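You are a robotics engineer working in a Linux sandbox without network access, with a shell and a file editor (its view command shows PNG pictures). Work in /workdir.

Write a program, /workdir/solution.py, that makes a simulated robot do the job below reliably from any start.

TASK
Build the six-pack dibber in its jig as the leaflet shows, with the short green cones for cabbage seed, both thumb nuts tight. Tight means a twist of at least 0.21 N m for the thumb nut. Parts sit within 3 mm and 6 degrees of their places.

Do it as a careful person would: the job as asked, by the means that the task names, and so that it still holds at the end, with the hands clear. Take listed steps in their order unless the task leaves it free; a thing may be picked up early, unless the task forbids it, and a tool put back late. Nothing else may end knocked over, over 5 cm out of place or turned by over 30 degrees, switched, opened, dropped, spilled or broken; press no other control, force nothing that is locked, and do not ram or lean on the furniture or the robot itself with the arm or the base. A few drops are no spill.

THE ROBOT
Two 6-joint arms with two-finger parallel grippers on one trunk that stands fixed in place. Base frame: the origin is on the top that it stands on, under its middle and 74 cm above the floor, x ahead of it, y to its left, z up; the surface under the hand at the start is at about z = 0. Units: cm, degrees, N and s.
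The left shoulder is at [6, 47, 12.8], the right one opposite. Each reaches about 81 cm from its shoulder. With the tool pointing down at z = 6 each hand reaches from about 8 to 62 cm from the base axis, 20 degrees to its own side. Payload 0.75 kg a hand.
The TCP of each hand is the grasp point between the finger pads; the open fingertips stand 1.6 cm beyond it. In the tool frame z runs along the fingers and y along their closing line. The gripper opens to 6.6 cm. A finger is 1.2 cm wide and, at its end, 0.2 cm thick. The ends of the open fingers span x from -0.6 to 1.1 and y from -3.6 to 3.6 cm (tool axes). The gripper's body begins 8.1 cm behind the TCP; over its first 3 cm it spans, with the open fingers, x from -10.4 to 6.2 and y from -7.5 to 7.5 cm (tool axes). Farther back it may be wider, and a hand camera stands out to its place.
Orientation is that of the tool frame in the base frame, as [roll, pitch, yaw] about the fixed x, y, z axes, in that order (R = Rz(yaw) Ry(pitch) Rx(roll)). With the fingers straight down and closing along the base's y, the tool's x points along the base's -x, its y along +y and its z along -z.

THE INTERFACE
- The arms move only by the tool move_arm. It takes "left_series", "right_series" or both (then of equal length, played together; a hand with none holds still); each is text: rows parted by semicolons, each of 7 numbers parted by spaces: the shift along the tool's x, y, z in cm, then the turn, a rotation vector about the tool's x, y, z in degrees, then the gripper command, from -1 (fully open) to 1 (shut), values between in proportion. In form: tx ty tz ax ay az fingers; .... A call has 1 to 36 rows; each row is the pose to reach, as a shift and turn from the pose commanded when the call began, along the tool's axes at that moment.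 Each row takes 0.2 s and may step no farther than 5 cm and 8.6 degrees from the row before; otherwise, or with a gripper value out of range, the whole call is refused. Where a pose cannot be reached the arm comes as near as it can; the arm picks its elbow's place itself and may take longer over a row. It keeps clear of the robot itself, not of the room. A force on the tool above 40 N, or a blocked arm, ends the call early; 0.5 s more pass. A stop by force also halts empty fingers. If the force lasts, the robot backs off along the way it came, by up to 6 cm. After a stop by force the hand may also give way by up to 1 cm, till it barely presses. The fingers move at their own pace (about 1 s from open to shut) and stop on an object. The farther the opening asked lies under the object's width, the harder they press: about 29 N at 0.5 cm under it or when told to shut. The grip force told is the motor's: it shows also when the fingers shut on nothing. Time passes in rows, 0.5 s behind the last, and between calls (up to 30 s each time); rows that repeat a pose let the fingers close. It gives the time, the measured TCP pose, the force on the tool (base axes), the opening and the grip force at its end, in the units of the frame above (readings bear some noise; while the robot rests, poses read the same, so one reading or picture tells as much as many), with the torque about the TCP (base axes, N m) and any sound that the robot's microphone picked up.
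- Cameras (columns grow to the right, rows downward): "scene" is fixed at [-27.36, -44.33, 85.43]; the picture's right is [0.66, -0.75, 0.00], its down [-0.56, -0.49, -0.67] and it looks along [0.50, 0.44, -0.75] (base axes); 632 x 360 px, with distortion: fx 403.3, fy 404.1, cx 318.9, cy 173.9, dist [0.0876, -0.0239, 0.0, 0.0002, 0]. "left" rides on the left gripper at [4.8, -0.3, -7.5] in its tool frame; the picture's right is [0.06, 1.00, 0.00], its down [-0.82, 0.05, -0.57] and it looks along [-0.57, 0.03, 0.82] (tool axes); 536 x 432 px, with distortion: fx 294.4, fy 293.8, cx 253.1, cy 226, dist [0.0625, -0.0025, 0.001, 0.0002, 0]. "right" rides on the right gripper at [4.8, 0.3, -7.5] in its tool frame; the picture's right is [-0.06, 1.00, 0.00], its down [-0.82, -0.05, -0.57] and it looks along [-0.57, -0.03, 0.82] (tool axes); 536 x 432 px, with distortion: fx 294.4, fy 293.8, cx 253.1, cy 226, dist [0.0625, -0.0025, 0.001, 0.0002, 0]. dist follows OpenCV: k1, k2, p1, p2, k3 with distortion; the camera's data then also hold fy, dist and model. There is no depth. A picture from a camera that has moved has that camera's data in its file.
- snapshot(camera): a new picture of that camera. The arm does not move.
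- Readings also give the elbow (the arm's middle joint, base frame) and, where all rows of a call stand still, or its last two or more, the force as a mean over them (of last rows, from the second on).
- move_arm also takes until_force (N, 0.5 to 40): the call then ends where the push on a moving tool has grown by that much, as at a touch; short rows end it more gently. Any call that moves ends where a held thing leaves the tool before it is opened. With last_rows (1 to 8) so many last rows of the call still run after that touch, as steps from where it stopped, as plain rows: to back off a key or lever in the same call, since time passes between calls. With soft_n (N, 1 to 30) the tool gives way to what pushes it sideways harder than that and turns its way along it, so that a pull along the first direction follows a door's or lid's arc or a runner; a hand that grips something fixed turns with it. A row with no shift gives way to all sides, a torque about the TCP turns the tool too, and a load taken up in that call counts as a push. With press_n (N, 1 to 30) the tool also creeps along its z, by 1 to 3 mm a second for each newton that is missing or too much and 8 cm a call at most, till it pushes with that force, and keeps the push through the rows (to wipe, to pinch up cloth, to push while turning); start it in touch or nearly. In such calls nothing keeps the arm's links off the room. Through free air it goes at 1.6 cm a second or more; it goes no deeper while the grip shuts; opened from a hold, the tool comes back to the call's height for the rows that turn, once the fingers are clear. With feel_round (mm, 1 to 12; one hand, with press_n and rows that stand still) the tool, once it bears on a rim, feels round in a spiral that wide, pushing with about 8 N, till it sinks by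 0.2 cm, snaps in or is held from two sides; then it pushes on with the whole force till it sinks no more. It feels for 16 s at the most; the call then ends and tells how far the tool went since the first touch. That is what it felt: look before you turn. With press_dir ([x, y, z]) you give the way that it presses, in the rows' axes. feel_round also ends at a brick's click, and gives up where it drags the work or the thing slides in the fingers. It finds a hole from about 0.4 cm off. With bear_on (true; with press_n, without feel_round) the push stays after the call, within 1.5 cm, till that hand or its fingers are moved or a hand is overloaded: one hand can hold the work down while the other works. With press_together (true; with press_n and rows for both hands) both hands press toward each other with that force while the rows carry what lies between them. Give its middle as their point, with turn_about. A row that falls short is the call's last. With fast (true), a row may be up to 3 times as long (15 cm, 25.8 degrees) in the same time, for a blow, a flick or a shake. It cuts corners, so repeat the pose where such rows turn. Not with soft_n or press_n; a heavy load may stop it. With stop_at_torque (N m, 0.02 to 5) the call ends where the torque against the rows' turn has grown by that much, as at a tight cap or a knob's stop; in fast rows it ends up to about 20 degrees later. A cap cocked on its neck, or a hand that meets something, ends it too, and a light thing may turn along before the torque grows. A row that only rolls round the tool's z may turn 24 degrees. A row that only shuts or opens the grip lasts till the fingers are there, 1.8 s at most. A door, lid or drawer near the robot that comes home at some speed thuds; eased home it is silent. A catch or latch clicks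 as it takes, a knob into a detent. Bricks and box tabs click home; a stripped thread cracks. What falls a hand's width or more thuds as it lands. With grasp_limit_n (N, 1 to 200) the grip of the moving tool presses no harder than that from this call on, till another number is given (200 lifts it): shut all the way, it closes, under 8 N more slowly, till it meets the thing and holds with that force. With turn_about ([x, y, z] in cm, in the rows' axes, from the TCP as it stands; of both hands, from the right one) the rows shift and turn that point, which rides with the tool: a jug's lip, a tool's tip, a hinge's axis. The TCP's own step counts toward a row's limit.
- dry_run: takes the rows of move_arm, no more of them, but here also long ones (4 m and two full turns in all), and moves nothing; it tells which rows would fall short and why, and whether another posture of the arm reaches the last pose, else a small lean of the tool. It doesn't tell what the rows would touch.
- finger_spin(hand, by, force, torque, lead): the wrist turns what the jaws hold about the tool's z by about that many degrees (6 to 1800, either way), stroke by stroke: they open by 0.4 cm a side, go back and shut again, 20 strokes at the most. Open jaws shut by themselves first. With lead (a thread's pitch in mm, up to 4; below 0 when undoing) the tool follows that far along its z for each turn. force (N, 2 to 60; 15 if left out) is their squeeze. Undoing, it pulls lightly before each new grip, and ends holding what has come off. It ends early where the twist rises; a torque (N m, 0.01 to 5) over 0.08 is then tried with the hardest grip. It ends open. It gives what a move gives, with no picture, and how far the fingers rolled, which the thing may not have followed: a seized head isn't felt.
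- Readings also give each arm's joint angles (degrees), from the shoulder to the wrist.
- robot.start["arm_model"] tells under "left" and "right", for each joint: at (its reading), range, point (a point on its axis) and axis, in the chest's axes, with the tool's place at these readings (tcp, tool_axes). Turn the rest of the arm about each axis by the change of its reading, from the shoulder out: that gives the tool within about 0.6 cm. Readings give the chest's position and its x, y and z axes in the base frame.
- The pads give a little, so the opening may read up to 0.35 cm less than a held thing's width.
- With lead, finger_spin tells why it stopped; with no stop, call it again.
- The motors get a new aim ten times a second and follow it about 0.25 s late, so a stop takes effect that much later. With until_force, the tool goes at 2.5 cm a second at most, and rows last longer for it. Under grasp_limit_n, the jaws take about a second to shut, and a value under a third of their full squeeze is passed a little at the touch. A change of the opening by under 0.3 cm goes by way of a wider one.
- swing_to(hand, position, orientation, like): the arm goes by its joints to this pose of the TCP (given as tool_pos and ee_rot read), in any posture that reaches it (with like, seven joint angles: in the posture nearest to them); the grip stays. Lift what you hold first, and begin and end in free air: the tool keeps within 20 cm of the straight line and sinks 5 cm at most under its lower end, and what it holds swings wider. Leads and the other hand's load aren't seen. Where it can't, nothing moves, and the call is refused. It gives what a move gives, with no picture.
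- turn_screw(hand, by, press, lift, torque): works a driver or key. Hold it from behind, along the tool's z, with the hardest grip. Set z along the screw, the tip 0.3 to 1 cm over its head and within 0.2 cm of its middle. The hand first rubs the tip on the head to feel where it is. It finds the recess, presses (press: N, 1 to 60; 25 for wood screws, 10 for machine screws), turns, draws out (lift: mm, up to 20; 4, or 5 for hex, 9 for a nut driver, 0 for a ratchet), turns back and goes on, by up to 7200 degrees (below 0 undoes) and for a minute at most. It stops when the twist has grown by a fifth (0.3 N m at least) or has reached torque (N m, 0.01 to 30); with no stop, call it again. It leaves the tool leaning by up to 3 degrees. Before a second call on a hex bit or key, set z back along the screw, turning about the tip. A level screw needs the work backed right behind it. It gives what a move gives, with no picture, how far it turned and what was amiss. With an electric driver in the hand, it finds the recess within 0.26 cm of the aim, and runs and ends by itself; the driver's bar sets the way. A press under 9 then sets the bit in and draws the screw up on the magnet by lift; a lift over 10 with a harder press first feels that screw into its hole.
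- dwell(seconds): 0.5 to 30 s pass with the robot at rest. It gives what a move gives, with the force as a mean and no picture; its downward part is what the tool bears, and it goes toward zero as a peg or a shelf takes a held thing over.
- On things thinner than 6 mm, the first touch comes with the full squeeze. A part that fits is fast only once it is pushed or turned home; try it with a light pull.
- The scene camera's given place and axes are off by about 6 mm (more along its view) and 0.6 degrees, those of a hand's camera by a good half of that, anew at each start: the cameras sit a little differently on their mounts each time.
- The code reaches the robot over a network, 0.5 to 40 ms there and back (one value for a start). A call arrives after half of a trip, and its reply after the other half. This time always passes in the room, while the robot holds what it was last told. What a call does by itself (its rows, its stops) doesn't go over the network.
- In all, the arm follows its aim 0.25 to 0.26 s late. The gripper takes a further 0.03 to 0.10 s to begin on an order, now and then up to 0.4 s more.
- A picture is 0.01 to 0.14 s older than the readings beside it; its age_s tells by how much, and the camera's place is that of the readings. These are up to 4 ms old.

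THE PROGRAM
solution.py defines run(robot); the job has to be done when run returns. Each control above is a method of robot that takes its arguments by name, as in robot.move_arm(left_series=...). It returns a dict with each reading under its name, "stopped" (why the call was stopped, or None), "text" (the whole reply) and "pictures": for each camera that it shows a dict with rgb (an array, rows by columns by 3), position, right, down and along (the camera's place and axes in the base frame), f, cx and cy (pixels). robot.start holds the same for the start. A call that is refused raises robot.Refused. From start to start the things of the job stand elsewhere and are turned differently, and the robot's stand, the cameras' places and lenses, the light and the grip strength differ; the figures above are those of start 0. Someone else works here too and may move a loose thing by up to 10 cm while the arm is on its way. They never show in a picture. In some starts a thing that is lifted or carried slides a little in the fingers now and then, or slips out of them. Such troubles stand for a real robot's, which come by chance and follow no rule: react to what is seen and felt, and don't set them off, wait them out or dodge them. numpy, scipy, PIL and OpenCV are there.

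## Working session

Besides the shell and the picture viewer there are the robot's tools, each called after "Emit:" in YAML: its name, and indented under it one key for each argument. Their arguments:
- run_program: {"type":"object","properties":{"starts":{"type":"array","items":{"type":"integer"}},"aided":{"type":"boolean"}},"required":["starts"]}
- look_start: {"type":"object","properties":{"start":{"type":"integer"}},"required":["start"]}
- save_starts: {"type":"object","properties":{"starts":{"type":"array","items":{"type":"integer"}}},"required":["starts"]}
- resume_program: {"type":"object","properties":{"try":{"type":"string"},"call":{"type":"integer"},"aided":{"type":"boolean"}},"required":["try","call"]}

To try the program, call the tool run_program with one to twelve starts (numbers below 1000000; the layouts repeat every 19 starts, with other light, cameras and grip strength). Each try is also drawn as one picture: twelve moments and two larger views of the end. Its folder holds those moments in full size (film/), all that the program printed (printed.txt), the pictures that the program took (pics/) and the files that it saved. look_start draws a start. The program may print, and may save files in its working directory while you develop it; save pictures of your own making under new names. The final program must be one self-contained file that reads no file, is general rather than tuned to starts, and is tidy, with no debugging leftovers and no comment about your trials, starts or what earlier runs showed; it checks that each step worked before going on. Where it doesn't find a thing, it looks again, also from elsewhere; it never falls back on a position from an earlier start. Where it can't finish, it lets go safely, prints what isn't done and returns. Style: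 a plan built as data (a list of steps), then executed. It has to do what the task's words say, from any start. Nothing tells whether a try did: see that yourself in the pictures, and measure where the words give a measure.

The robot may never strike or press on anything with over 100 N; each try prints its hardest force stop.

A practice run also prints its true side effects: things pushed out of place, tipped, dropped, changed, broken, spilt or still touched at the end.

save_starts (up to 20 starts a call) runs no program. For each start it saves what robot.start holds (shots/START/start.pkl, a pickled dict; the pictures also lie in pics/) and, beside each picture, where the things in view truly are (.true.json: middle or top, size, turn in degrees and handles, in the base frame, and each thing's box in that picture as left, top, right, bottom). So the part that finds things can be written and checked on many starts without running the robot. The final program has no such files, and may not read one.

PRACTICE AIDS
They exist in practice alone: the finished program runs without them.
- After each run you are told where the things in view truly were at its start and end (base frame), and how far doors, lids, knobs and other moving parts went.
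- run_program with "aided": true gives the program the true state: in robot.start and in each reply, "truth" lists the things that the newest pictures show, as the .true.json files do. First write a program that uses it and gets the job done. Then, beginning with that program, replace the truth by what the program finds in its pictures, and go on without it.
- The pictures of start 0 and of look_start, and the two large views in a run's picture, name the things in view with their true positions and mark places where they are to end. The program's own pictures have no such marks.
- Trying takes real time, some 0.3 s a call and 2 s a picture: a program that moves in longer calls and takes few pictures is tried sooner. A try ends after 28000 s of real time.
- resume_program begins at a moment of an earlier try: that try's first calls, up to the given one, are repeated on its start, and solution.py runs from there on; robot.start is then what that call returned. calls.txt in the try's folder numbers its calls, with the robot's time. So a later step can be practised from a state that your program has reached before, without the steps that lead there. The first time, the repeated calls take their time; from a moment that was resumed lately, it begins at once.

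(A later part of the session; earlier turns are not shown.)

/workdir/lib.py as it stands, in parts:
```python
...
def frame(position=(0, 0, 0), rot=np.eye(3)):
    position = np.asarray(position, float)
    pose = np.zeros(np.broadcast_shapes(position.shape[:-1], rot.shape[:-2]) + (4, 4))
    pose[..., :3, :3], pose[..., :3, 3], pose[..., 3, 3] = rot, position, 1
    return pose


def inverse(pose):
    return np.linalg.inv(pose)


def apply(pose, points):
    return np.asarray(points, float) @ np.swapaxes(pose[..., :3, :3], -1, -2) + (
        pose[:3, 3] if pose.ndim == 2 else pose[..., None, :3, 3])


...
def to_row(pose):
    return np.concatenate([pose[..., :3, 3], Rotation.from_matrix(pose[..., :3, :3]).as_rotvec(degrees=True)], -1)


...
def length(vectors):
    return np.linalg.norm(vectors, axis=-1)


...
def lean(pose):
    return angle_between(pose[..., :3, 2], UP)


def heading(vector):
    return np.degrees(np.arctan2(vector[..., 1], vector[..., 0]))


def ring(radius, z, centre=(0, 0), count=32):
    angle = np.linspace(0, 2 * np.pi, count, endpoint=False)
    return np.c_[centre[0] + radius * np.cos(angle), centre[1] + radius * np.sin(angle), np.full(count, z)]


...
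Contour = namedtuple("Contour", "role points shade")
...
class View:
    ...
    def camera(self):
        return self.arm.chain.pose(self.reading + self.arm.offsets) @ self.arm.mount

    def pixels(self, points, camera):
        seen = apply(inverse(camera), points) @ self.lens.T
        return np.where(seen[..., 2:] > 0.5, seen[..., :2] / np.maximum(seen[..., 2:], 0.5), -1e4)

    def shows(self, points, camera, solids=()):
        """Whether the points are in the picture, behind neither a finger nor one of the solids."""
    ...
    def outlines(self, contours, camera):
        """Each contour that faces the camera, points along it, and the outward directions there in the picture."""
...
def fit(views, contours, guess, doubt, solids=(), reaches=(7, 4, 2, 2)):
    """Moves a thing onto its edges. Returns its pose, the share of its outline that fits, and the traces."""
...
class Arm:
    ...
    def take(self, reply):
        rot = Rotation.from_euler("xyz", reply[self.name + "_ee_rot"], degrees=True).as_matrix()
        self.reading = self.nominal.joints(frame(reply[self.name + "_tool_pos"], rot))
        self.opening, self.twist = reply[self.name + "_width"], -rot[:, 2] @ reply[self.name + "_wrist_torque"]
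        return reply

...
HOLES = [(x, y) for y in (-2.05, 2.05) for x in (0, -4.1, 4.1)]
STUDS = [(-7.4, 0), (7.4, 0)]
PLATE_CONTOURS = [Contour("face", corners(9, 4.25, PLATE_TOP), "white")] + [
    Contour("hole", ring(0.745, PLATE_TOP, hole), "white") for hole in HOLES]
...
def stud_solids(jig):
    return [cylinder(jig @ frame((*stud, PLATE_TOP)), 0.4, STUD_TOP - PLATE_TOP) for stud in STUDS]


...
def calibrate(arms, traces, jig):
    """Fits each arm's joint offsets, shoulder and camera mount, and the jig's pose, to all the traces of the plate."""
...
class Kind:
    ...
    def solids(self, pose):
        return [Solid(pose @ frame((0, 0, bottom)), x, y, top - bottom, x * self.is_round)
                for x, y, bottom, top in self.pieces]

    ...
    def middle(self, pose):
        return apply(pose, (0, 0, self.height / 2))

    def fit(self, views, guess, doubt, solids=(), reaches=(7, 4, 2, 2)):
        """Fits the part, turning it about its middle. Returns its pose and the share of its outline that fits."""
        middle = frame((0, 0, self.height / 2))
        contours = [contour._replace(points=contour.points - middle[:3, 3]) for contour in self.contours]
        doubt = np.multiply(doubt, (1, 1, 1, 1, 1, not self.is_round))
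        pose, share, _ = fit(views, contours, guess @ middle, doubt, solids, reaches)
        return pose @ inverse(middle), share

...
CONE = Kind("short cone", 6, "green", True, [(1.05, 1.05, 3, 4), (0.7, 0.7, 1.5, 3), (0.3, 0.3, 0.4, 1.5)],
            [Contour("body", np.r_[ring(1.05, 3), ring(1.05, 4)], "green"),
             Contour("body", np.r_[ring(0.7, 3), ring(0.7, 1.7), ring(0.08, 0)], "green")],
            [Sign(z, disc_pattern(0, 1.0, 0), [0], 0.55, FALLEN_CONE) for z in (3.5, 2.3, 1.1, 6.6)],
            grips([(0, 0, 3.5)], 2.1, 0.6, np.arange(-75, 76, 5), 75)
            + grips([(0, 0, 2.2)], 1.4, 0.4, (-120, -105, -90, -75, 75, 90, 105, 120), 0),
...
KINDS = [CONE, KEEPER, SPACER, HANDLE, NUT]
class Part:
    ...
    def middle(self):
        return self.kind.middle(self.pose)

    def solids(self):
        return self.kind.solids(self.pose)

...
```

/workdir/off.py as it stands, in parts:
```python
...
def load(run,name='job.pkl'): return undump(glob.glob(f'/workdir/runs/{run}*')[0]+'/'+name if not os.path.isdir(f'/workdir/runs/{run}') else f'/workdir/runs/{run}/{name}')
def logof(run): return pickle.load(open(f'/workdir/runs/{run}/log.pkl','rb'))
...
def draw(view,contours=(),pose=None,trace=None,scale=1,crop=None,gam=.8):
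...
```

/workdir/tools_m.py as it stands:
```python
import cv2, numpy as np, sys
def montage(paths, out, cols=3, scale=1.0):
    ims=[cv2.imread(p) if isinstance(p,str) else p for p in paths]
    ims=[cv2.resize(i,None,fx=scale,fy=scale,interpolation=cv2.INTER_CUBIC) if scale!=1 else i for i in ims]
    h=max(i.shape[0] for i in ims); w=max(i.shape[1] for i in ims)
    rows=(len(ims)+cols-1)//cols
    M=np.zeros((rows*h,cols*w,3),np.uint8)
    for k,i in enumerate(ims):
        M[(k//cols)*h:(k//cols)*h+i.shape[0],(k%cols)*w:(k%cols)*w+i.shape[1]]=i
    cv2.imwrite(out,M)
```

View /workdir/v.png

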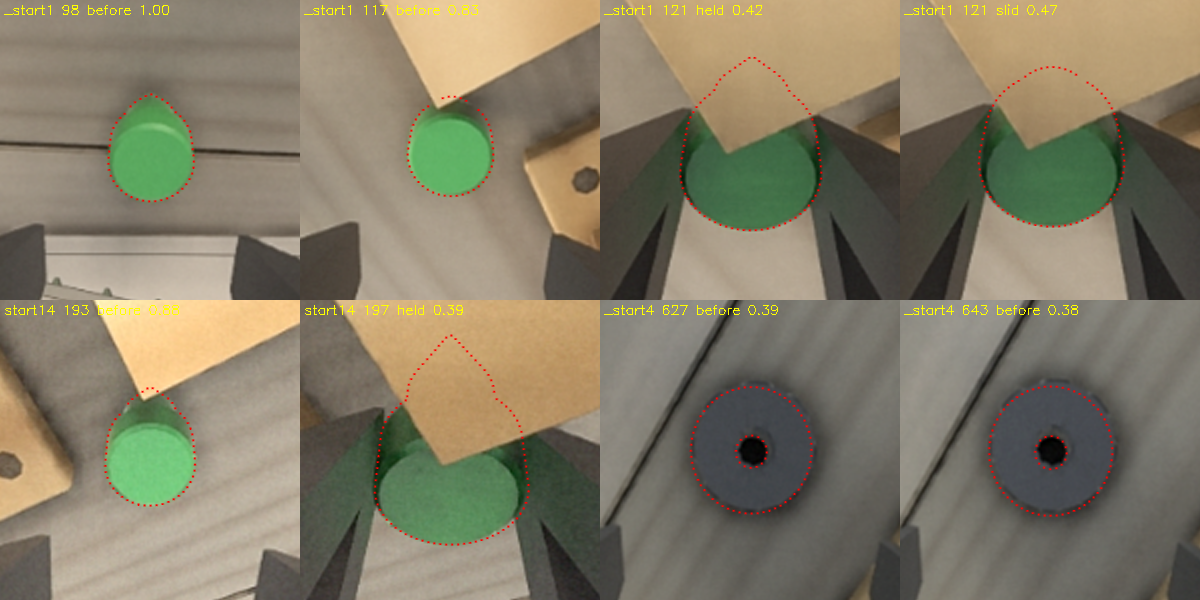

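```bash
cd /workdir && grep -n -A12 "keeper plate \[" runs/022_start13/printed.txt | cut -c1-100 | head -16; grep "keeper plate \[" runs/022_start13/printed.txt; grep -v "held\|before\|tight [0-9]\|spin 160\|spin 320" runs/022_start3/printed.txt | cut -c1-150 | tail -62 | head -56
cat > t31.py <<'E'
from off import *
b,S=load(sys.argv[1]); L=logof(sys.argv[1]); lo,hi=int(sys.argv[2]),int(sys.argv[3])
for s in S:
    if s[0]=='review' or not lo<=s[6]<=hi: continue
    tag,v,k,pose,share,guess,n=s; kind=KINDS[k]; T=L[n-1][2].get('truth') or []
    m=kind.middle(pose); T=[t for t in T if kind.name in t['name']]
    t=min(T,key=lambda t:length(np.array(t['centre'])-m)) if T else None
    print(n,tag,round(share,2),m,'yaw %.1f lean %.1f'%(heading(pose[:3,0]),lean(pose)),t and (t['centre'],t['yaw'],t.get('tilt')), t and (m-t['centre']))
print(b.jig[:3,3],heading(b.jig[:3,0]))
E
python t31.py 022_start13 732 770
```

```text
69:[258] keeper plate [ 30.44 -25.55   0.58] 0 right tilt -25 cost 3.9 seat 0 
70-   before 0.91 [ 0.04 -0.07  0.    0.    0.   -0.07]
71-   held 1.0 [ 0.41  0.12 -0.    0.   -0.    1.91]
72-   held 1.0 [ 0.   -0.   -0.   -0.    0.    0.01]
73-   held 0.96 [-0.01  0.    0.    0.   -0.   -0.01]
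74-   held 0.63 [ 0.02 -0.04  0.    0.    0.   -0.01]
75-   slid 0.99 [-0.07 -0.01  0.03 -0.26  1.16 -0.23]
76-  [289] down 7.1 lag 1.03
77-   held 0.98 [ 0.  0. -0.  0.  0. -0.]
78-   held 0.75 [ 0.04 -0.04 -0.   -0.    0.   -0.34]
79-   slid 1.0 [ 0.01  0.   -0.11  0.62  1.22 -0.02]
80-  [298] down 7.1 lag 0.98
81-   held 1.0 [ 0.   -0.01 -0.   -0.    0.   -0.08]
--
92:[331] keeper plate [ 30.98 -25.42   0.59] 0 right tilt 20 cost 3.9 seat 0 
93-   before 0.98 [0.03 0.04 0.   0.   0.   0.04]
[258] keeper plate [ 30.44 -25.55   0.58] 0 right tilt -25 cost 3.9 seat 0 
[331] keeper plate [ 30.98 -25.42   0.59] 0 right tilt 20 cost 3.9 seat 0 
[398] keeper plate [ 31.24 -25.1    0.63] 0 right tilt 25 cost 4.1 seat 0 
[466] keeper plate [ 31.46 -25.02   0.64] 0 right tilt 20 cost 4.0 seat 0 
[530] keeper plate [ 31.84 -24.8    0.64] 0 right tilt 30 cost 4.6 seat 0 
[612] keeper plate [ 32.27 -24.83   0.65] 0 right tilt 20 cost 3.9 seat 0 
[664] keeper plate [ 32.15 -24.27   0.63] 0 right tilt -35 cost 4.5 seat 0 
[732] keeper plate [ 32.59 -24.18   0.64] 0 right tilt -30 cost 5.0 seat 0 
   placed 0.17 [-0.05 -0.11  0.17  0.17 -0.24  0.  ]
  [452] parts leaflet True block [12.97 22.02] [('thumb ', 25.3, 3.9, 0.9, 0)]
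Setback in 'start the two thumb nuts': the thumb nut is not where it was
[452] thumb nut [25.34  3.86  0.85] 0 left tilt 0 cost 2.4 seat 1 
  [455] the thumb nut is not where it was
   placed 0.16 [ 0.1  -0.01 -0.02  0.99  0.05  0.  ]
  [468] parts leaflet True block [12.98 22.05] [('thumb ', 25.3, 3.9, 0.8, 0)]
Setback in 'start the two thumb nuts': the thumb nut is not where it was
[468] thumb nut [25.34  3.86  0.84] 0 right tilt -13 cost 2.9 seat 1 
  [471] the thumb nut is not where it was
   placed 0.2 [ 0.1   0.14  0.18 -1.23 -0.76 -0.  ]
  [485] parts leaflet True block [12.95 22.  ] [('thumb ', 25.3, 3.8, 0.8, 0)]
Setback in 'start the two thumb nuts': the thumb nut is not where it was
[485] thumb nut [25.33  3.83  0.85] 0 right tilt -13 cost 2.3 seat 1 
  [488] the thumb nut is not where it was
   placed 0.17 [ 0.24 -0.06  0.08  0.22 -0.02 -0.  ]
  [502] parts leaflet True block [12.97 22.02] [('thumb ', 25.3, 3.9, 0.8, 0)]
Setback in 'start the two thumb nuts': the thumb nut is not where it was
[502] thumb nut [25.34  3.85  0.84] 0 right tilt -13 cost 3.3 seat 1 
  [506] the thumb nut is not where it was
   placed 0.11 [-0.11  0.16 -0.06 -0.06 -0.09  0.  ]
  [520] parts leaflet True block [12.95 22.04] [('thumb ', 25.3, 3.9, 0.8, 0)]
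Setback in 'start the two thumb nuts': the thumb nut is not where it was
[520] thumb nut [25.31  3.86  0.83] 0 right tilt -13 cost 3.1 seat 1 
  [524] the thumb nut is not where it was
   placed 0.23 [ 0.06 -0.17  0.03 -0.04 -0.41 -0.  ]
  [539] parts leaflet True block [12.95 22.04] [('thumb ', 25.3, 3.8, 0.8, 0)]
Setback in 'start the two thumb nuts': the thumb nut is not where it was
[539] thumb nut [25.33  3.85  0.82] 0 left tilt 0 cost 3.0 seat 1 
  [564] the thumb nut has slid in the fingers
   placed 0.11 [-0.08 -0.08  0.07  0.1   0.36 -0.  ]
  [581] parts leaflet True block [12.92 22.02] [('thumb ', 25.3, 3.8, 0.8, 0)]
Setback in 'start the two thumb nuts': the thumb nut has slid in the fingers
[581] thumb nut [25.26  3.82  0.84] 0 right tilt 0 cost 3.5 seat 1 
  [603] down -0.3 lag 0.12
  [604] move_arm: stopped in row 6 (right hand): the force on the tool passed its limit at 40 N (the readings are from after the stop); the commanded 
   placed 0.88 [-0.03 -0.06  0.01  0.37  0.18 -0.  ]
[607] thumb nut [ 15.03 -12.23  15.55] 0 right tilt 0 cost 330.0 seat 0 
  [619] spin 330 0.04 z 14.65 [ 15.1  -12.6   16.47]
  [631] spin 330 0.04 z 14.54 [ 15.11 -12.57  16.42]
  [643] spin 330 0.01 z 14.42 [ 15.08 -12.56  16.27]
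  [656] spin 330 0.04 z 14.31 [ 15.15 -12.55  16.18]
  [667] spin 330 0.04 z 14.19 [ 15.16 -12.54  16.08]
  [681] spin 330 0.06 z 14.08 [ 15.08 -12.51  15.86]
  [691] move_arm: stopped in row 9 (right hand): the torque grew by the amount asked; the commanded pose is now the measured one []
  [691] spin 47 -0.13 z 13.96 [ 14.98 -12.4   15.9 ]
[693] thumb nut [14.99  2.57 15.55] 0 left tilt 0 cost 315.0 seat 1 
  [707] spin 315 0.06 z 14.65 [15.    2.62 16.59]
  [720] spin 315 0.03 z 14.54 [14.87  2.67 16.41]
  [729] spin 315 0.06 z 14.43 [14.88  2.76 16.22]
  [740] spin 315 0.13 z 14.32 [14.89  2.77 16.22]
  [754] move_arm: stopped in row 8 (left hand): the torque grew by the amount asked; the commanded pose is now the measured one []
  [754] spin 41 -0.09 z 14.21 [15.36  2.6  16.19]
[756] thumb nut [15.12  2.51 15.11] 0 left tilt 0 cost 315.0 seat 1 
Setback in 'tighten the second thumb nut': the thumb nut does not get tight
[960] thumb nut [15.08  2.4  14.99] 0 left tilt -13 cost 120.0 seat 1 
732 placed 0.13 [40.5   5.11  7.21] yaw 91.6 lean 1.2 ([32.0, -24.4, 0.6], -82.0, 0) [ 8.5  29.51  6.61]
734 before 0.96 [ 32.59 -24.22   0.64] yaw -81.5 lean 0.0 ([32.0, -24.4, 0.6], -82.0, 0) [0.59 0.18 0.04]
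741 held 0.95 [ 32.73 -24.36   0.54] yaw -82.1 lean 0.2 ([32.1, -24.5, 0.6], -82.0, 0) [ 0.63  0.14 -0.06]
743 held 0.95 [ 32.74 -24.35   3.44] yaw -82.1 lean 0.4 ([32.2, -24.5, 3.5], -82.0, 1) [ 0.54  0.15 -0.06]
747 held 0.93 [40.65  5.01 16.38] yaw 90.5 lean 0.3 ([40.4, 4.5, 16.5], 90.0, 1) [ 0.25  0.51 -0.12]
757 held 0.9 [40.64  5.18 15.41] yaw 90.1 lean 1.0 ([40.3, 4.6, 15.4], 90.0, 0) [0.34 0.58 0.01]
759 held 0.89 [40.67  5.01 15.95] yaw 90.0 lean 0.1 ([40.4, 4.4, 15.9], 90.0, 1) [0.27 0.61 0.05]
764 held 0.85 [40.73  5.34 15.42] yaw 90.0 lean 1.2 ([40.4, 4.8, 15.4], 90.0, 0) [0.33 0.54 0.02]
766 held 0.84 [40.64  5.1  16.19] yaw 90.3 lean 0.2 ([40.3, 4.5, 16.2], 90.0, 1) [ 0.34  0.6  -0.01]
[40.48  5.28  0.  ] 90.30860506805818
```

```bash
cd /workdir && cat > t32.py <<'E'
from off import *
ims=[]
for r,cs in (('022_start13',(286,747,759)),('021_start0',(248,334,288))):
    b,S=load(r)
    for c in cs:
        s=[s for s in S if s[0]=='held' and s[6]>=c][0]; tag,v,k,pose,share,guess,n=s
        im=draw(v,KINDS[k].contours,pose,scale=1)
        cs_=PLATE_CONTOURS+[Contour('body',np.r_[ring(.4,5.7,st),ring(.4,14.8,st)],'light') for st in STUDS]+[Contour('face',ring(1.05,6.7,h),'green') for h in HOLES]
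        for _,c_,loc,_ in v.outlines(cs_,inverse(b.jig)@v.camera):
            for p in v.pixels(apply(b.jig,loc),v.camera)[::2]: cv2.circle(im,tuple((p*16).round().astype(int)),8,(0,255,255),-1,cv2.LINE_AA,4)
        cv2.putText(im,'%s %d'%(r,n),(4,14),0,.45,(0,255,255),1); ims.append(im)
cv2.imwrite('v.png',np.vstack([np.hstack(ims[:3]),np.hstack(ims[3:])]))
E
python t32.py
```

```text
(no output)
```

View /workdir/v.png

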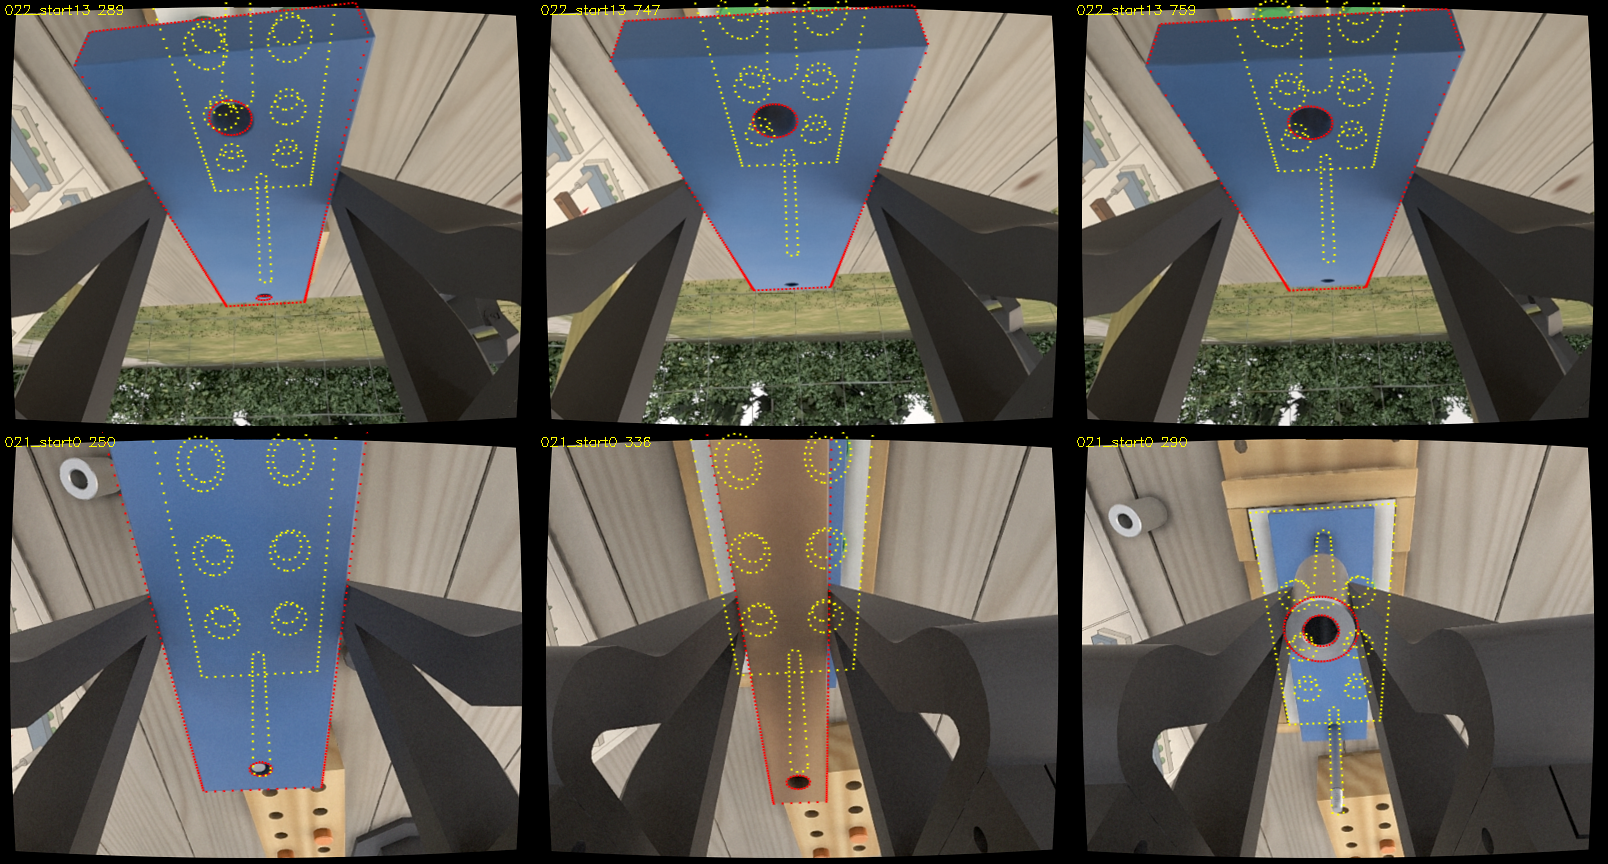

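```bash
cd /workdir && cat > t33.py <<'E'
from off import *
for r in sys.argv[1:]:
    b,S=load(r); L=logof(r)
    pl=[t for t in L[60][2].get('truth') or [] if t['name']=='dibber plate'] or [t for l in L for t in l[2].get('truth') or [] if t['name']=='dibber plate']
    j0=calibrate(b.arms,b.plate_traces,b.jig)[0]; g=np.r_[j0[:2,3]-pl[0]['centre'][:2],0]
    print(r,'gauge',g,'yaw',round(heading(j0[:3,0]),2),[ (a.offsets.round(1),to_row(inverse(a.nominal_mount)@a.mount).round(2)) for a in b.arms][1:])
    prev=None
    for s in S:
        if s[0]!='held' or KINDS[s[2]].is_round: continue
        tag,v,k,pose,share,guess,n=s; kind=KINDS[k]; m=kind.middle(pose); T=[t for t in L[n-1][2].get('truth') or [] if kind.name in t['name']]
        state=(k,m[2]>14)
        if T and state!=prev:
            e=m-T[0]['centre']-g; tool=v.camera@inverse(v.arm.mount)
            p2,s2=kind.fit([v],pose,(.5,.3,.5,2,3,1)); e2=kind.middle(p2)-T[0]['centre']-g
            print(n,kind.name[:6],v.arm.name[0],(v.reading+v.arm.offsets).round(),'z %.0f'%m[2],'err',e,'free',e2,round(s2,2),'lean %.1f/%.1f/%s'%(lean(pose),lean(p2),T[0].get('tilt')))
        prev=state
E
python t33.py 022_start13 022_start4 022_start2 021_start0
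```

```text
022_start13 gauge [0.37 0.37 0.  ] yaw 90.18 [(array([-0.4, -0.5, -0.1,  2.7, -1.1, -3.9]), array([ 0.18,  0.02, -0.18,  0.09,  0.3 ,  0.1 ]))]
273 keeper r [  19.    3.  136.   38.   41. -105.] z 1 err [ 0.23  0.08 -0.08] free [ 0.22  0.03 -0.04] 1.0 lean 0.6/1.0/0
278 keeper r [ 49.  35.  53.  16.  74. -42.] z 16 err [-0.05  0.25 -0.14] free [-0.05  0.19 -0.09] 1.0 lean 0.1/0.6/1
344 keeper r [ 21.   4. 133.  30.  42.  82.] z 1 err [ 0.3  -0.19  0.  ] free [ 0.28 -0.22 -0.07] 1.0 lean 0.4/0.6/0
349 keeper r [ 50.  39.  43.  13.  82. 141.] z 16 err [-0.   -0.02 -0.05] free [-0.02 -0.04 -0.18] 0.91 lean 0.2/0.6/0
411 keeper r [ 18.   5. 133.  37.  44.  71.] z 1 err [ 0.24 -0.15  0.03] free [ 0.22 -0.21 -0.08] 1.0 lean 0.3/0.4/0
416 keeper r [ 48.  36.  52.  17.  75. 136.] z 16 err [0.   0.03 0.04] free [-0.01 -0.02 -0.14] 0.86 lean 0.3/1.1/1
475 keeper r [ 21.   5. 131.  30.  44.  81.] z 1 err [ 0.3  -0.18  0.06] free [ 0.27 -0.21 -0.03] 1.0 lean 0.5/0.6/0
480 keeper r [ 50.  39.  43.  13.  82. 140.] z 17 err [-0.03 -0.05 -0.02] free [-0.04 -0.07 -0.17] 0.88 lean 1.2/1.4/1
540 keeper r [ 57.  28.  98. -20.  78. -33.] z 1 err [ 0.17 -0.17  0.04] free [ 0.15 -0.05 -0.06] 1.0 lean 0.7/1.6/0
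546 keeper r [ 47.  32.  59.  22.  68. 130.] z 16 err [-0.12  0.08  0.05] free [-0.1  -0.02 -0.13] 0.79 lean 0.7/0.9/1
619 keeper r [ 54.  23. 103. -15.  69. -38.] z 1 err [ 0.21 -0.08  0.05] free [ 0.16  0.05 -0.06] 1.0 lean 0.4/1.7/0
624 keeper r [ 50.  40.  41.  13.  84. 139.] z 16 err [-0.09 -0.06 -0.11] free [-0.09 -0.03 -0.13] 0.88 lean 0.2/0.4/0
647 keeper r [ 50.  37.  56.  15.  68. 135.] z 13 err [ 0.23  0.58 -1.  ] free [ 0.25  0.73 -1.06] 0.18 lean 5.2/5.5/3
678 keeper r [ 46.  28.  66.  26.  60. -51.] z 16 err [-0.14  0.24 -0.11] free [-0.13  0.13 -0.05] 0.99 lean 0.6/0.6/0
741 keeper r [ 57.  29.  96. -20.  79. 146.] z 1 err [ 0.26 -0.23 -0.06] free [ 0.26 -0.25 -0.04] 1.0 lean 0.2/0.7/0
747 keeper r [ 47.  33.  57.  22.  69. -48.] z 16 err [-0.12  0.14 -0.12] free [-0.12  0.15 -0.09] 0.98 lean 0.3/0.6/1
022_start4 gauge [-0.26  0.15  0.  ] yaw 90.37 [(array([ 0. , -0. ,  0.2,  0.9, -0.6, -0. ]), array([ 0.01,  0.12,  0.01,  0.06, -0.22, -0.15]))]
262 keeper r [ 78.   9. 123.  -1.  53.  -7.] z 1 err [ 0.05 -0.22  0.05] free [ 0.07 -0.02 -0.03] 1.0 lean 0.1/0.4/0
290 keeper r [ 48.  31.  55.   7.  85. 138.] z 17 err [-0.01  0.06  0.01] free [-0.01 -0.08 -0.07] 1.0 lean 1.1/1.3/1
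311 keeper r [ 48.  33.  70.   8.  69. 136.] z 8 err [ 0.04 -0.03 -0.13] free [ 0.04 -0.01 -0.11] 0.89 lean 0.3/0.2/0
383 handle r [ 19.  -4. 140.  -7.  43.  73.] z 1 err [ 0.24 -0.05  0.07] free [ 0.33 -0.17 -0.03] 0.99 lean 0.2/0.3/0
416 handle r [ 49.  33.  52.   7.  88. -41.] z 16 err [ 0.    0.02 -0.07] free [-0.01  0.17 -0.05] 0.96 lean 0.6/1.3/0
477 handle r [ 23.   3. 131.  -0.  46.  53.] z 1 err [ 0.16 -0.02  0.01] free [ 0.24 -0.07 -0.03] 1.0 lean 0.3/0.3/0
482 handle r [ 50.  37.  44.  -0.  98. -39.] z 17 err [-0.05 -0.44  0.23] free [ 0.02  1.25 -0.13] 0.35 lean 0.5/3.7/3
496 handle r [ 49.  33.  59.   2.  85. -41.] z 13 err [ 0.02  0.17 -0.09] free [ 0.02  0.18 -0.12] 0.78 lean 0.2/0.3/1
022_start2 gauge [ 0.29 -0.05  0.  ] yaw 90.22 [(array([ 1. ,  0.8, -0.4, -2.7, -0.9,  0.3]), array([-0.03, -0.09, -1.04, -0.07,  0.07,  0.06]))]
318 keeper r [ 34. -11. 148. -10.  50. -42.] z 1 err [ 0.11 -0.03 -0.06] free [ 0.11  0.02 -0.08] 1.0 lean 0.3/0.4/0
323 keeper r [ 60.  28.  61.  -5.  99. -30.] z 16 err [ 0.13  0.01 -0.06] free [ 0.14  0.03 -0.11] 1.0 lean 0.6/0.6/1
335 keeper r [ 60.  30.  74.  -5.  85. -29.] z 8 err [ 0.02 -0.44 -0.24] free [ 0.02  0.09 -0.07] 0.89 lean 0.1/5.2/5
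337 keeper r [ 59.  24.  67.  -3.  93. -30.] z 16 err [ 0.09  0.04 -0.11] free [ 0.1   0.04 -0.13] 1.0 lean 0.5/0.4/1
349 keeper r [ 59.  27.  79.  -3.  78. -30.] z 8 err [ 0.06  0.07 -0.1 ] free [ 0.06  0.06 -0.1 ] 0.89 lean 0.3/0.4/1
406 handle r [ -2.   7. 126.  -0.  47. -51.] z 1 err [ 0.06 -0.12 -0.14] free [ 0.17  0.02 -0.22] 1.0 lean 0.2/0.5/0
411 handle r [ 57.  17.  78.   0.  85. -34.] z 17 err [ 0.13 -0.2  -0.  ] free [ 0.13  0.04 -0.11] 0.99 lean 0.3/0.4/0
418 handle r [ 57.  18.  83.   0.  79. -34.] z 13 err [ 0.05 -0.1  -0.02] free [ 0.05  0.14 -0.13] 0.78 lean 0.1/0.5/0
021_start0 gauge [ 0.44 -0.03  0.  ] yaw 90.28 [(array([ 1.9,  0.5, -0.5, -4.9, -1.4,  0.8]), array([0.01, 0.33, 0.32, 0.03, 0.27, 0.2 ]))]
238 keeper r [ 81.  -1. 136.  -0.  45.   7.] z 1 err [ 0.06 -0.11  0.03] free [ 0.1  -0.03 -0.06] 0.99 lean 0.1/0.3/0
243 keeper r [ 60.  26.  64.   0.  89. -31.] z 16 err [ 0.21 -0.16 -0.05] free [ 0.21 -0.04 -0.18] 1.0 lean 1.1/1.5/1
252 keeper r [ 60.  28.  77.   0.  75. -31.] z 8 err [ 0.19 -0.15 -0.01] free [ 0.16  0.72 -0.19] 0.69 lean 0.4/4.7/5
254 keeper r [ 59.  22.  70.   3.  84. -32.] z 16 err [ 0.14  0.01 -0.13] free [ 0.14  0.   -0.15] 1.0 lean 0.4/0.2/1
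267 keeper r [ 59.  24.  83.   3.  68. -33.] z 8 err [ 0.14  0.1  -0.16] free [ 0.14  0.07 -0.16] 0.98 lean 0.3/0.4/1
327 handle r [ 46.  -8. 143.   0.  44. -45.] z 1 err [ 0.22 -0.19 -0.01] free [ 0.22 -0.09 -0.15] 1.0 lean 0.1/0.7/0
332 handle r [ 60.  26.  64.   0.  90. -31.] z 16 err [ 0.17 -0.18 -0.  ] free [ 0.18  0.02 -0.14] 0.9 lean 0.3/0.5/0
338 handle r [ 60.  26.  69.  -0.  84. -31.] z 13 err [ 0.16 -0.51  0.05] free [ 0.17  0.17 -0.11] 0.78 lean 0.3/2.0/2
```

```bash
cd /workdir && cat > t34.py <<'E'
from off import *
ims=[]
for r in ('021_start0','022_start13'):
    b,S=load(r); jig=calibrate(b.arms,b.plate_traces,b.jig)[0]
    for t in b.plate_traces[-8:-2]:
        v=t.view
        for st in STUDS[:1]:
            c=[Contour('body',np.r_[ring(.4,12,st),ring(.4,14.8,st)],'light')]
            if not v.shows(apply(jig,[(*st,14.8)]),v.camera)[0]: c=[Contour('body',np.r_[ring(.4,12,STUDS[1]),ring(.4,14.8,STUDS[1])],'light')]
            ims.append(draw(v,c,jig,scale=4,crop=120))
cv2.imwrite('v.png',np.vstack([np.hstack(ims[:6]),np.hstack(ims[6:12])]))
E
python t34.py
```

```text
(no output)
```

View /workdir/v.png

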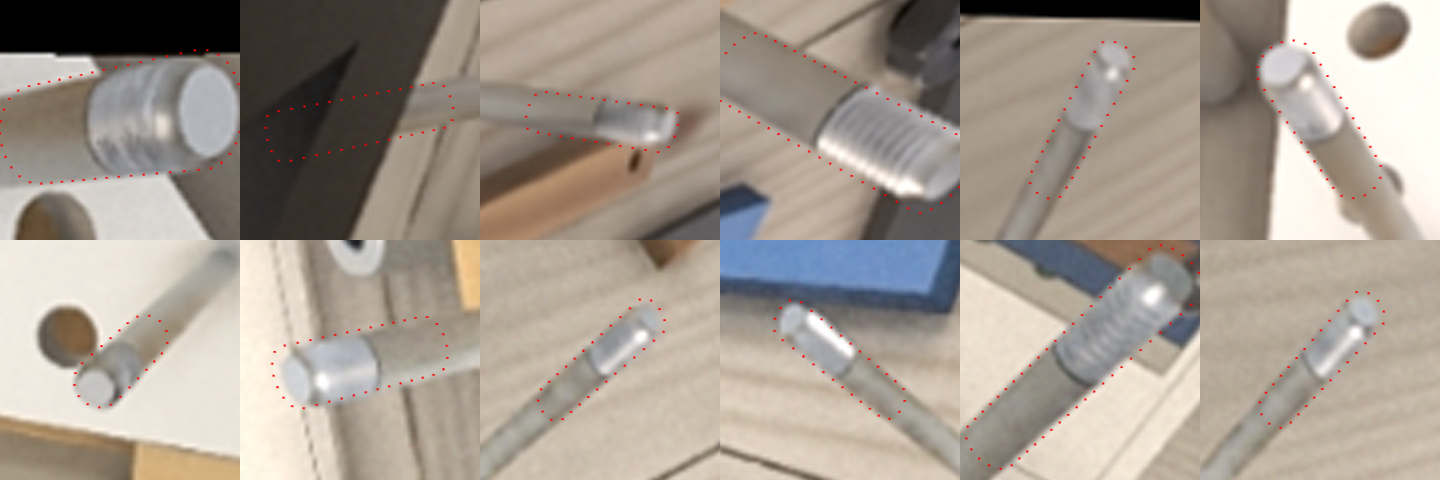

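```bash
cd /workdir && cat > t35.py <<'E'
from off import *
for r in sys.argv[1:]:
    b,S=load(r); L=logof(r); j0=calibrate(b.arms,b.plate_traces,b.jig)[0]; print(r,j0[:2,3],heading(j0[:3,0]))
    done=set()
    for s in S:
        if s[0] not in('held','placed') or s[2]!=0: continue
        tag,v,k,pose,share,guess,n=s
        if tag=='placed' and share>.5: done.add(tuple(guess[:2,3].round()))
        sol=stud_solids(j0)+CONE.solids(pose)+[x for h in HOLES if any(length(apply(j0,(*h,0))[:2]-d)<1.5 for d in done) for x in CONE.solids(j0@frame((*h,2.7)))]
        p,sh,(t,)=fit([v],PLATE_CONTOURS,j0,(.3,.3,0,0,0,1),sol); p6,sh6,_=fit([v],PLATE_CONTOURS,j0,(.5,.5,.5,2,2,1),sol)
        T=[x for x in L[n-1][2].get('truth') or [] if x['name']=='dibber plate']
        if sh>.7 and (tag=='placed' or pose[2,3]>6): print(n,tag,v.arm.name[0],(v.reading+v.arm.offsets).round(),'d',p[:2,3]-j0[:2,3],'%.2f'%(heading(p[:3,0])-heading(j0[:3,0])),'6dof',to_row(inverse(j0@frame((0,0,5.7)))@p6@frame((0,0,5.7))),'%.2f %d'%(sh,t.sought.sum()),T and (T[0]['centre'][:2],T[0]['yaw']))
E
python t35.py 022_start13 021_start0
```

```text
022_start13 [40.37  5.37] 90.18059882409422
120 held l [52. 38. 55. -0. 87.  7.] d [-0.08 -0.02] -0.23 6dof [-0.01  0.08 -0.01 -0.59  0.45 -0.34] 0.92 243 ([40.0, 5.0], -90.0)
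133 placed l [52. 38. 51. -0. 91.  7.] d [-0.07 -0.03] -0.10 6dof [-0.02  0.06 -0.05 -0.75  0.28 -0.21] 0.94 233 ([40.0, 5.0], -90.0)
146 held l [49. 40. 52. -0. 83.  4.] d [-0.03  0.  ] 0.31 6dof [-0.01  0.03 -0.11 -0.55  0.15  0.02] 0.85 195 ([40.0, 5.0], -90.0)
156 placed l [49. 41. 46. -0. 89.  5.] d [ 0.02 -0.01] 0.15 6dof [-0.04 -0.02 -0.09 -0.33  0.1  -0.03] 1.00 192 ([40.0, 5.0], -90.0)
168 held l [55. 43. 46.  0. 86. -5.] d [-0.04  0.  ] 0.02 6dof [-0.04  0.01 -0.08 -0.51 -0.07 -0.11] 0.90 144 ([40.0, 5.0], -90.0)
178 placed l [55. 43. 42.  1. 90. -5.] d [-0.07 -0.06] 0.13 6dof [-0.11  0.06 -0.09 -0.68 -0.37  0.13] 0.89 139 ([40.0, 4.9], -90.0)
196 held l [51. 30. 69. -5. 82. 97.] d [-0.02 -0.1 ] -0.24 6dof [-0.08  0.1   0.02 -1.3   0.71 -0.8 ] 0.71 128 ([40.0, 4.9], -90.0)
210 placed l [51. 29. 66. -5. 85. 97.] d [-0.03 -0.04] 0.10 6dof [ 0.04  0.08 -0.   -1.24  1.73 -0.6 ] 0.80 154 ([40.0, 4.9], -90.0)
221 held l [ 48.  42.  49.  10.  78. -43.] d [-0.05 -0.04] 0.66 6dof [-0.06  0.02 -0.09 -0.46  0.01  0.08] 0.89 106 ([40.0, 4.9], -90.0)
235 placed l [ 48.  43.  43.  10.  83. -41.] d [ 0.04 -0.03] 0.35 6dof [-0.12 -0.05 -0.11  0.01 -0.06 -0.04] 0.94 88 ([40.1, 4.9], -90.0)
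246 held l [ 57.  40.  57. -29.  91. -75.] d [ 0.1 -0.1] 0.29 6dof [-0.06 -0.09 -0.08  0.02  0.11  0.05] 1.00 74 ([40.1, 4.9], -90.0)
258 placed l [ 58.  41.  52. -29.  95. -78.] d [ 0.11 -0.09] 0.13 6dof [-0.06 -0.1  -0.06 -0.07  0.17 -0.03] 1.00 95 ([40.1, 4.9], -90.0)
021_start0 [30.44 -5.03] 90.27853192447384
85 held r [ 59.  34.  62.   4.  81. -47.] d [ 0.1  -0.06] 0.11 6dof [-0.06 -0.1  -0.03  0.36 -0.17  0.09] 1.00 180 ([30.0, -5.0], -90.0)
96 placed r [ 58.  34.  58.   3.  85. -47.] d [ 0.09 -0.13] 0.02 6dof [-0.13 -0.09 -0.02  0.33 -0.13  0.02] 1.00 166 ([30.0, -5.1], -90.0)
110 held l [67. 44. 45. -1. 86.  7.] d [-0.08 -0.07] -0.24 6dof [-0.07  0.08  0.03  0.75 -0.31 -0.12] 1.00 182 ([30.0, -5.1], -90.0)
127 placed l [67. 44. 39. -1. 92.  7.] d [-0.05 -0.05] -0.22 6dof [-0.03  0.07  0.08  0.62 -0.31 -0.06] 1.00 202 ([30.0, -5.1], -90.0)
139 held l [64. 44. 45. -3. 82. 19.] d [-0.01 -0.04] -0.02 6dof [-0.05  0.   -0.02  0.06  0.03 -0.1 ] 1.00 144 ([30.0, -5.1], -90.0)
153 placed l [64. 45. 39. -3. 87. 19.] d [-0.02 -0.07] -0.04 6dof [-0.09  0.01 -0.03  0.3  -0.04 -0.15] 1.00 153 ([30.0, -5.1], -90.0)
169 held l [68. 45. 43.  2. 77. -7.] d [-0.07 -0.07] -0.00 6dof [-0.07  0.05 -0.    0.49  0.02 -0.19] 1.00 139 ([30.0, -5.1], -90.0)
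186 placed l [68. 46. 38.  2. 82. -7.] d [-0.05 -0.06] -0.05 6dof [-0.08  0.04 -0.02  0.23 -0.1  -0.16] 1.00 112 ([30.0, -5.1], -90.0)
198 held l [ 64.  44.  46.   4.  70. -12.] d [-0.04 -0.07] 0.02 6dof [ 0.01  0.07  0.18  0.34 -0.4   0.06] 0.95 37 ([30.0, -5.1], -90.0)
211 placed l [ 63.  45.  41.   4.  76. -12.] d [-0.02 -0.04] -0.09 6dof [-0.07  0.    0.01  0.48 -0.28 -0.15] 1.00 66 ([30.0, -5.1], -90.0)
222 held l [ 77.  36.  64. -30.  82. -83.] d [ 0.   -0.07] -0.20 6dof [-0.06 -0.02 -0.    0.36  0.07 -0.21] 0.99 117 ([30.0, -5.1], -90.0)
231 placed l [ 76.  36.  60. -30.  86. -86.] d [-0.02 -0.03] -0.12 6dof [-0.04  0.   -0.    0.48 -0.1  -0.08] 0.99 145 ([30.0, -5.1], -90.0)
```

```bash
cd /workdir && cat > t36.py <<'E'
from off import *
L=logof(sys.argv[1]); name=sys.argv[2]; b,S=load(sys.argv[1])
for i in range(int(sys.argv[3]),int(sys.argv[4])):
    n,k,o=L[i-1]
    if n!='move_arm': continue
    h='left' if 'left_series' in k else 'right'; r=np.array(k[h+'_series'].split(';')[-1].split(),float); T=o.get('truth') or []
    a=b.arms[h=='right']; a.take(o)
    f=lambda nm:[(t['centre'],t['yaw'],t.get('tilt')) for t in T if nm in t['name'] and length(np.array(t['centre'][:2])-a.pose[:2,3])<12]
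    print(i,h[0],len(k[h+'_series'].split(';')),'%.2f'%length(r[:3]),a.pose[:3,3],np.round(o[h+'_wrist_force']).astype(int),o[h+'_width'],f(name),f('dibber plate'))
E
python t36.py 022_start13 keeper 277 299;  python t36.py 022_start13 keeper 348 378
```

```text
277 r 6 3.34 [39.98  0.99 17.31] [-3 -3  0] 5.54 [([39.7, 4.8, 15.8], -89.0, 1)] [([40.1, 4.9, 9.7], -90.0, 0)]
279 r 3 1.00 [40.22  0.94 17.73] [-8 -9 -5] 5.54 [([40.0, 4.8, 16.2], -89.0, 0)] [([40.1, 4.9, 9.7], -90.0, 0)]
280 r 3 0.54 [40.38  0.75 17.48] [10 12  3] 5.54 [([40.2, 4.6, 16.0], -90.0, 0)] [([40.1, 4.9, 9.7], -90.0, 0)]
281 r 3 0.07 [40.39  0.74 17.5 ] [7 8 0] 5.54 [([40.2, 4.6, 16.0], -90.0, 0)] [([40.1, 4.9, 9.7], -90.0, 0)]
282 r 3 0.30 [40.39  0.65 17.49] [ 0  2 -4] 5.54 [([40.2, 4.5, 16.0], -90.0, 1)] [([40.1, 4.9, 9.7], -90.0, 0)]
283 r 3 0.22 [40.43  0.81 17.59] [10 12  0] 5.54 [([40.3, 4.6, 16.1], -90.0, 0)] [([40.1, 4.9, 9.7], -90.0, 0)]
284 r 3 0.78 [40.45  0.57 17.49] [-3 -3 -3] 5.54 [([40.2, 4.4, 16.0], -89.0, 1)] [([40.1, 4.9, 9.7], -90.0, 0)]
285 r 3 0.32 [40.62  0.63 17.72] [-5 -6 -2] 5.54 [([40.4, 4.5, 16.2], -90.0, 0)] [([40.1, 4.9, 9.7], -90.0, 0)]
286 r 3 0.88 [40.57  0.59 17.46] [3 2 2] 5.54 [([40.4, 4.4, 16.0], -90.0, 1)] [([40.1, 4.9, 9.7], -90.0, 0)]
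287 r 3 0.60 [40.44  0.63 17.48] [-2 -4 -3] 5.54 [([40.2, 4.5, 16.0], -90.0, 1)] [([40.1, 4.9, 9.7], -90.0, 0)]
288 r 6 0.69 [40.48  0.66 16.87] [ 9 10  7] 5.54 [([40.3, 4.5, 15.4], -90.0, 0)] [([40.1, 4.9, 9.7], -90.0, 0)]
290 r 3 0.62 [40.32  0.76 17.75] [-11 -11  -6] 5.54 [([40.1, 4.6, 16.3], -89.0, 0)] [([40.1, 4.9, 9.7], -90.0, 0)]
292 r 3 0.64 [40.41  0.76 17.56] [-2 -1  2] 5.54 [([40.2, 4.6, 16.1], -90.0, 1)] [([40.1, 4.9, 9.7], -90.0, 0)]
293 r 3 0.46 [40.41  0.78 17.54] [-11 -12  -5] 5.54 [([40.2, 4.6, 16.1], -90.0, 1)] [([40.1, 4.9, 9.7], -90.0, 0)]
294 r 3 0.88 [40.52  0.76 17.46] [7 8 1] 5.54 [([40.3, 4.6, 16.0], -90.0, 1)] [([40.1, 4.9, 9.7], -90.0, 0)]
295 r 3 0.20 [40.43  0.57 16.96] [13 14  2] 5.54 [([40.3, 4.4, 15.5], -90.0, 1)] [([40.1, 4.9, 9.7], -90.0, 0)]
296 r 3 0.75 [40.49  0.66 17.54] [-1  0 -6] 5.54 [([40.3, 4.5, 16.1], -90.0, 1)] [([40.1, 4.9, 9.7], -90.0, 0)]
297 r 7 2.03 [40.6   0.74 16.87] [ 9 10  7] 5.54 [([40.4, 4.6, 15.4], -90.0, 0)] [([40.1, 4.9, 9.7], -90.0, 0)]
348 r 5 3.77 [40.24  0.69 17.71] [-10 -12  -4] 5.54 [([40.0, 5.2, 16.5], -90.0, 0)] [([40.1, 4.9, 9.7], -90.0, 0)]
350 r 3 0.80 [40.33  0.57 17.15] [12 15  3] 5.54 [([40.1, 5.0, 15.9], -89.0, 1)] [([40.1, 4.9, 9.7], -90.0, 0)]
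351 r 3 0.58 [40.4   0.46 17.15] [ 1  3 -5] 5.54 [([40.2, 4.9, 15.9], -89.0, 1)] [([40.1, 4.9, 9.7], -90.0, 0)]
352 r 3 0.14 [40.51  0.48 17.27] [ 9 10  0] 5.54 [([40.3, 5.0, 16.0], -90.0, 0)] [([40.1, 4.9, 9.7], -90.0, 0)]
353 r 6 1.88 [40.53  0.53 16.6 ] [10 12  7] 5.54 [([40.4, 5.0, 15.4], -90.0, 0)] [([40.1, 4.9, 9.7], -90.0, 0)]
355 r 3 0.72 [40.51  0.42 17.67] [-11 -13  -6] 5.54 [([40.4, 4.9, 16.4], -90.0, 1)] [([40.1, 4.9, 9.7], -90.0, 0)]
357 r 3 0.19 [40.56  0.55 17.53] [-1 -2  0] 5.54 [([40.4, 5.0, 16.2], -90.0, 1)] [([40.1, 4.9, 9.7], -90.0, 0)]
358 r 3 0.77 [40.42  0.49 17.29] [-2 -4 -5] 5.54 [([40.2, 4.9, 16.0], -89.0, 1)] [([40.1, 4.9, 9.7], -90.0, 0)]
359 r 3 0.10 [40.51  0.46 17.32] [ 9 12  2] 5.54 [([40.3, 4.9, 16.0], -90.0, 1)] [([40.1, 4.9, 9.7], -90.0, 0)]
360 r 7 1.59 [40.48  0.48 16.6 ] [10 11  7] 5.54 [([40.3, 5.0, 15.3], -89.0, 1)] [([40.1, 4.9, 9.7], -90.0, 0)]
362 r 3 0.72 [40.38  0.46 17.47] [-10 -13  -6] 5.54 [([40.2, 4.9, 16.2], -90.0, 1)] [([40.1, 4.9, 9.7], -90.0, 0)]
364 r 3 0.16 [40.46  0.39 17.43] [3 2 3] 5.54 [([40.3, 4.9, 16.1], -90.0, 2)] [([40.1, 4.9, 9.7], -90.0, 0)]
365 r 3 0.15 [40.44  0.37 17.23] [-10 -13  -5] 5.54 [([40.2, 4.8, 15.8], -89.0, 2)] [([40.1, 4.9, 9.7], -90.0, 0)]
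366 r 3 0.30 [40.5   0.71 17.42] [-2 -2 -1] 5.54 [([40.3, 5.2, 16.1], -90.0, 1)] [([40.1, 4.9, 9.7], -90.0, 0)]
367 r 3 0.85 [40.26  0.36 16.83] [12 16  2] 5.54 [([40.1, 4.8, 15.5], -90.0, 3)] [([40.1, 4.9, 9.7], -90.0, 0)]
368 r 3 0.91 [40.49  0.54 17.15] [ 6  7 -3] 5.54 [([40.3, 5.0, 15.8], -89.0, 2)] [([40.1, 4.9, 9.7], -90.0, 0)]
369 r 3 0.24 [40.34  0.38 17.18] [ 2  1 -6] 5.54 [([40.1, 4.8, 15.8], -90.0, 2)] [([40.1, 4.9, 9.7], -90.0, 0)]
370 r 3 0.15 [40.4   0.47 17.56] [ 0  0 -3] 5.54 [([40.2, 4.9, 16.2], -90.0, 2)] [([40.1, 4.9, 9.7], -90.0, 0)]
371 r 3 0.76 [40.31  0.42 16.88] [13 15  3] 5.54 [([40.1, 4.9, 15.5], -90.0, 2)] [([40.1, 4.9, 9.7], -90.0, 0)]
372 r 3 0.36 [40.36  0.41 17.46] [-8 -9 -6] 5.54 [([40.1, 4.9, 16.1], -89.0, 2)] [([40.1, 4.9, 9.7], -90.0, 0)]
373 r 3 0.45 [40.43  0.46 17.34] [5 5 3] 5.54 [([40.2, 4.9, 16.0], -89.0, 2)] [([40.1, 4.9, 9.7], -90.0, 0)]
374 r 7 0.56 [40.49  0.56 16.62] [11 14  7] 5.54 [([40.3, 5.1, 15.4], -90.0, 0)] [([40.1, 4.9, 9.7], -90.0, 0)]
376 r 3 0.72 [40.38  0.41 17.53] [-10 -12  -5] 5.54 [([40.2, 4.9, 16.2], -90.0, 1)] [([40.1, 4.9, 9.7], -90.0, 0)]
```

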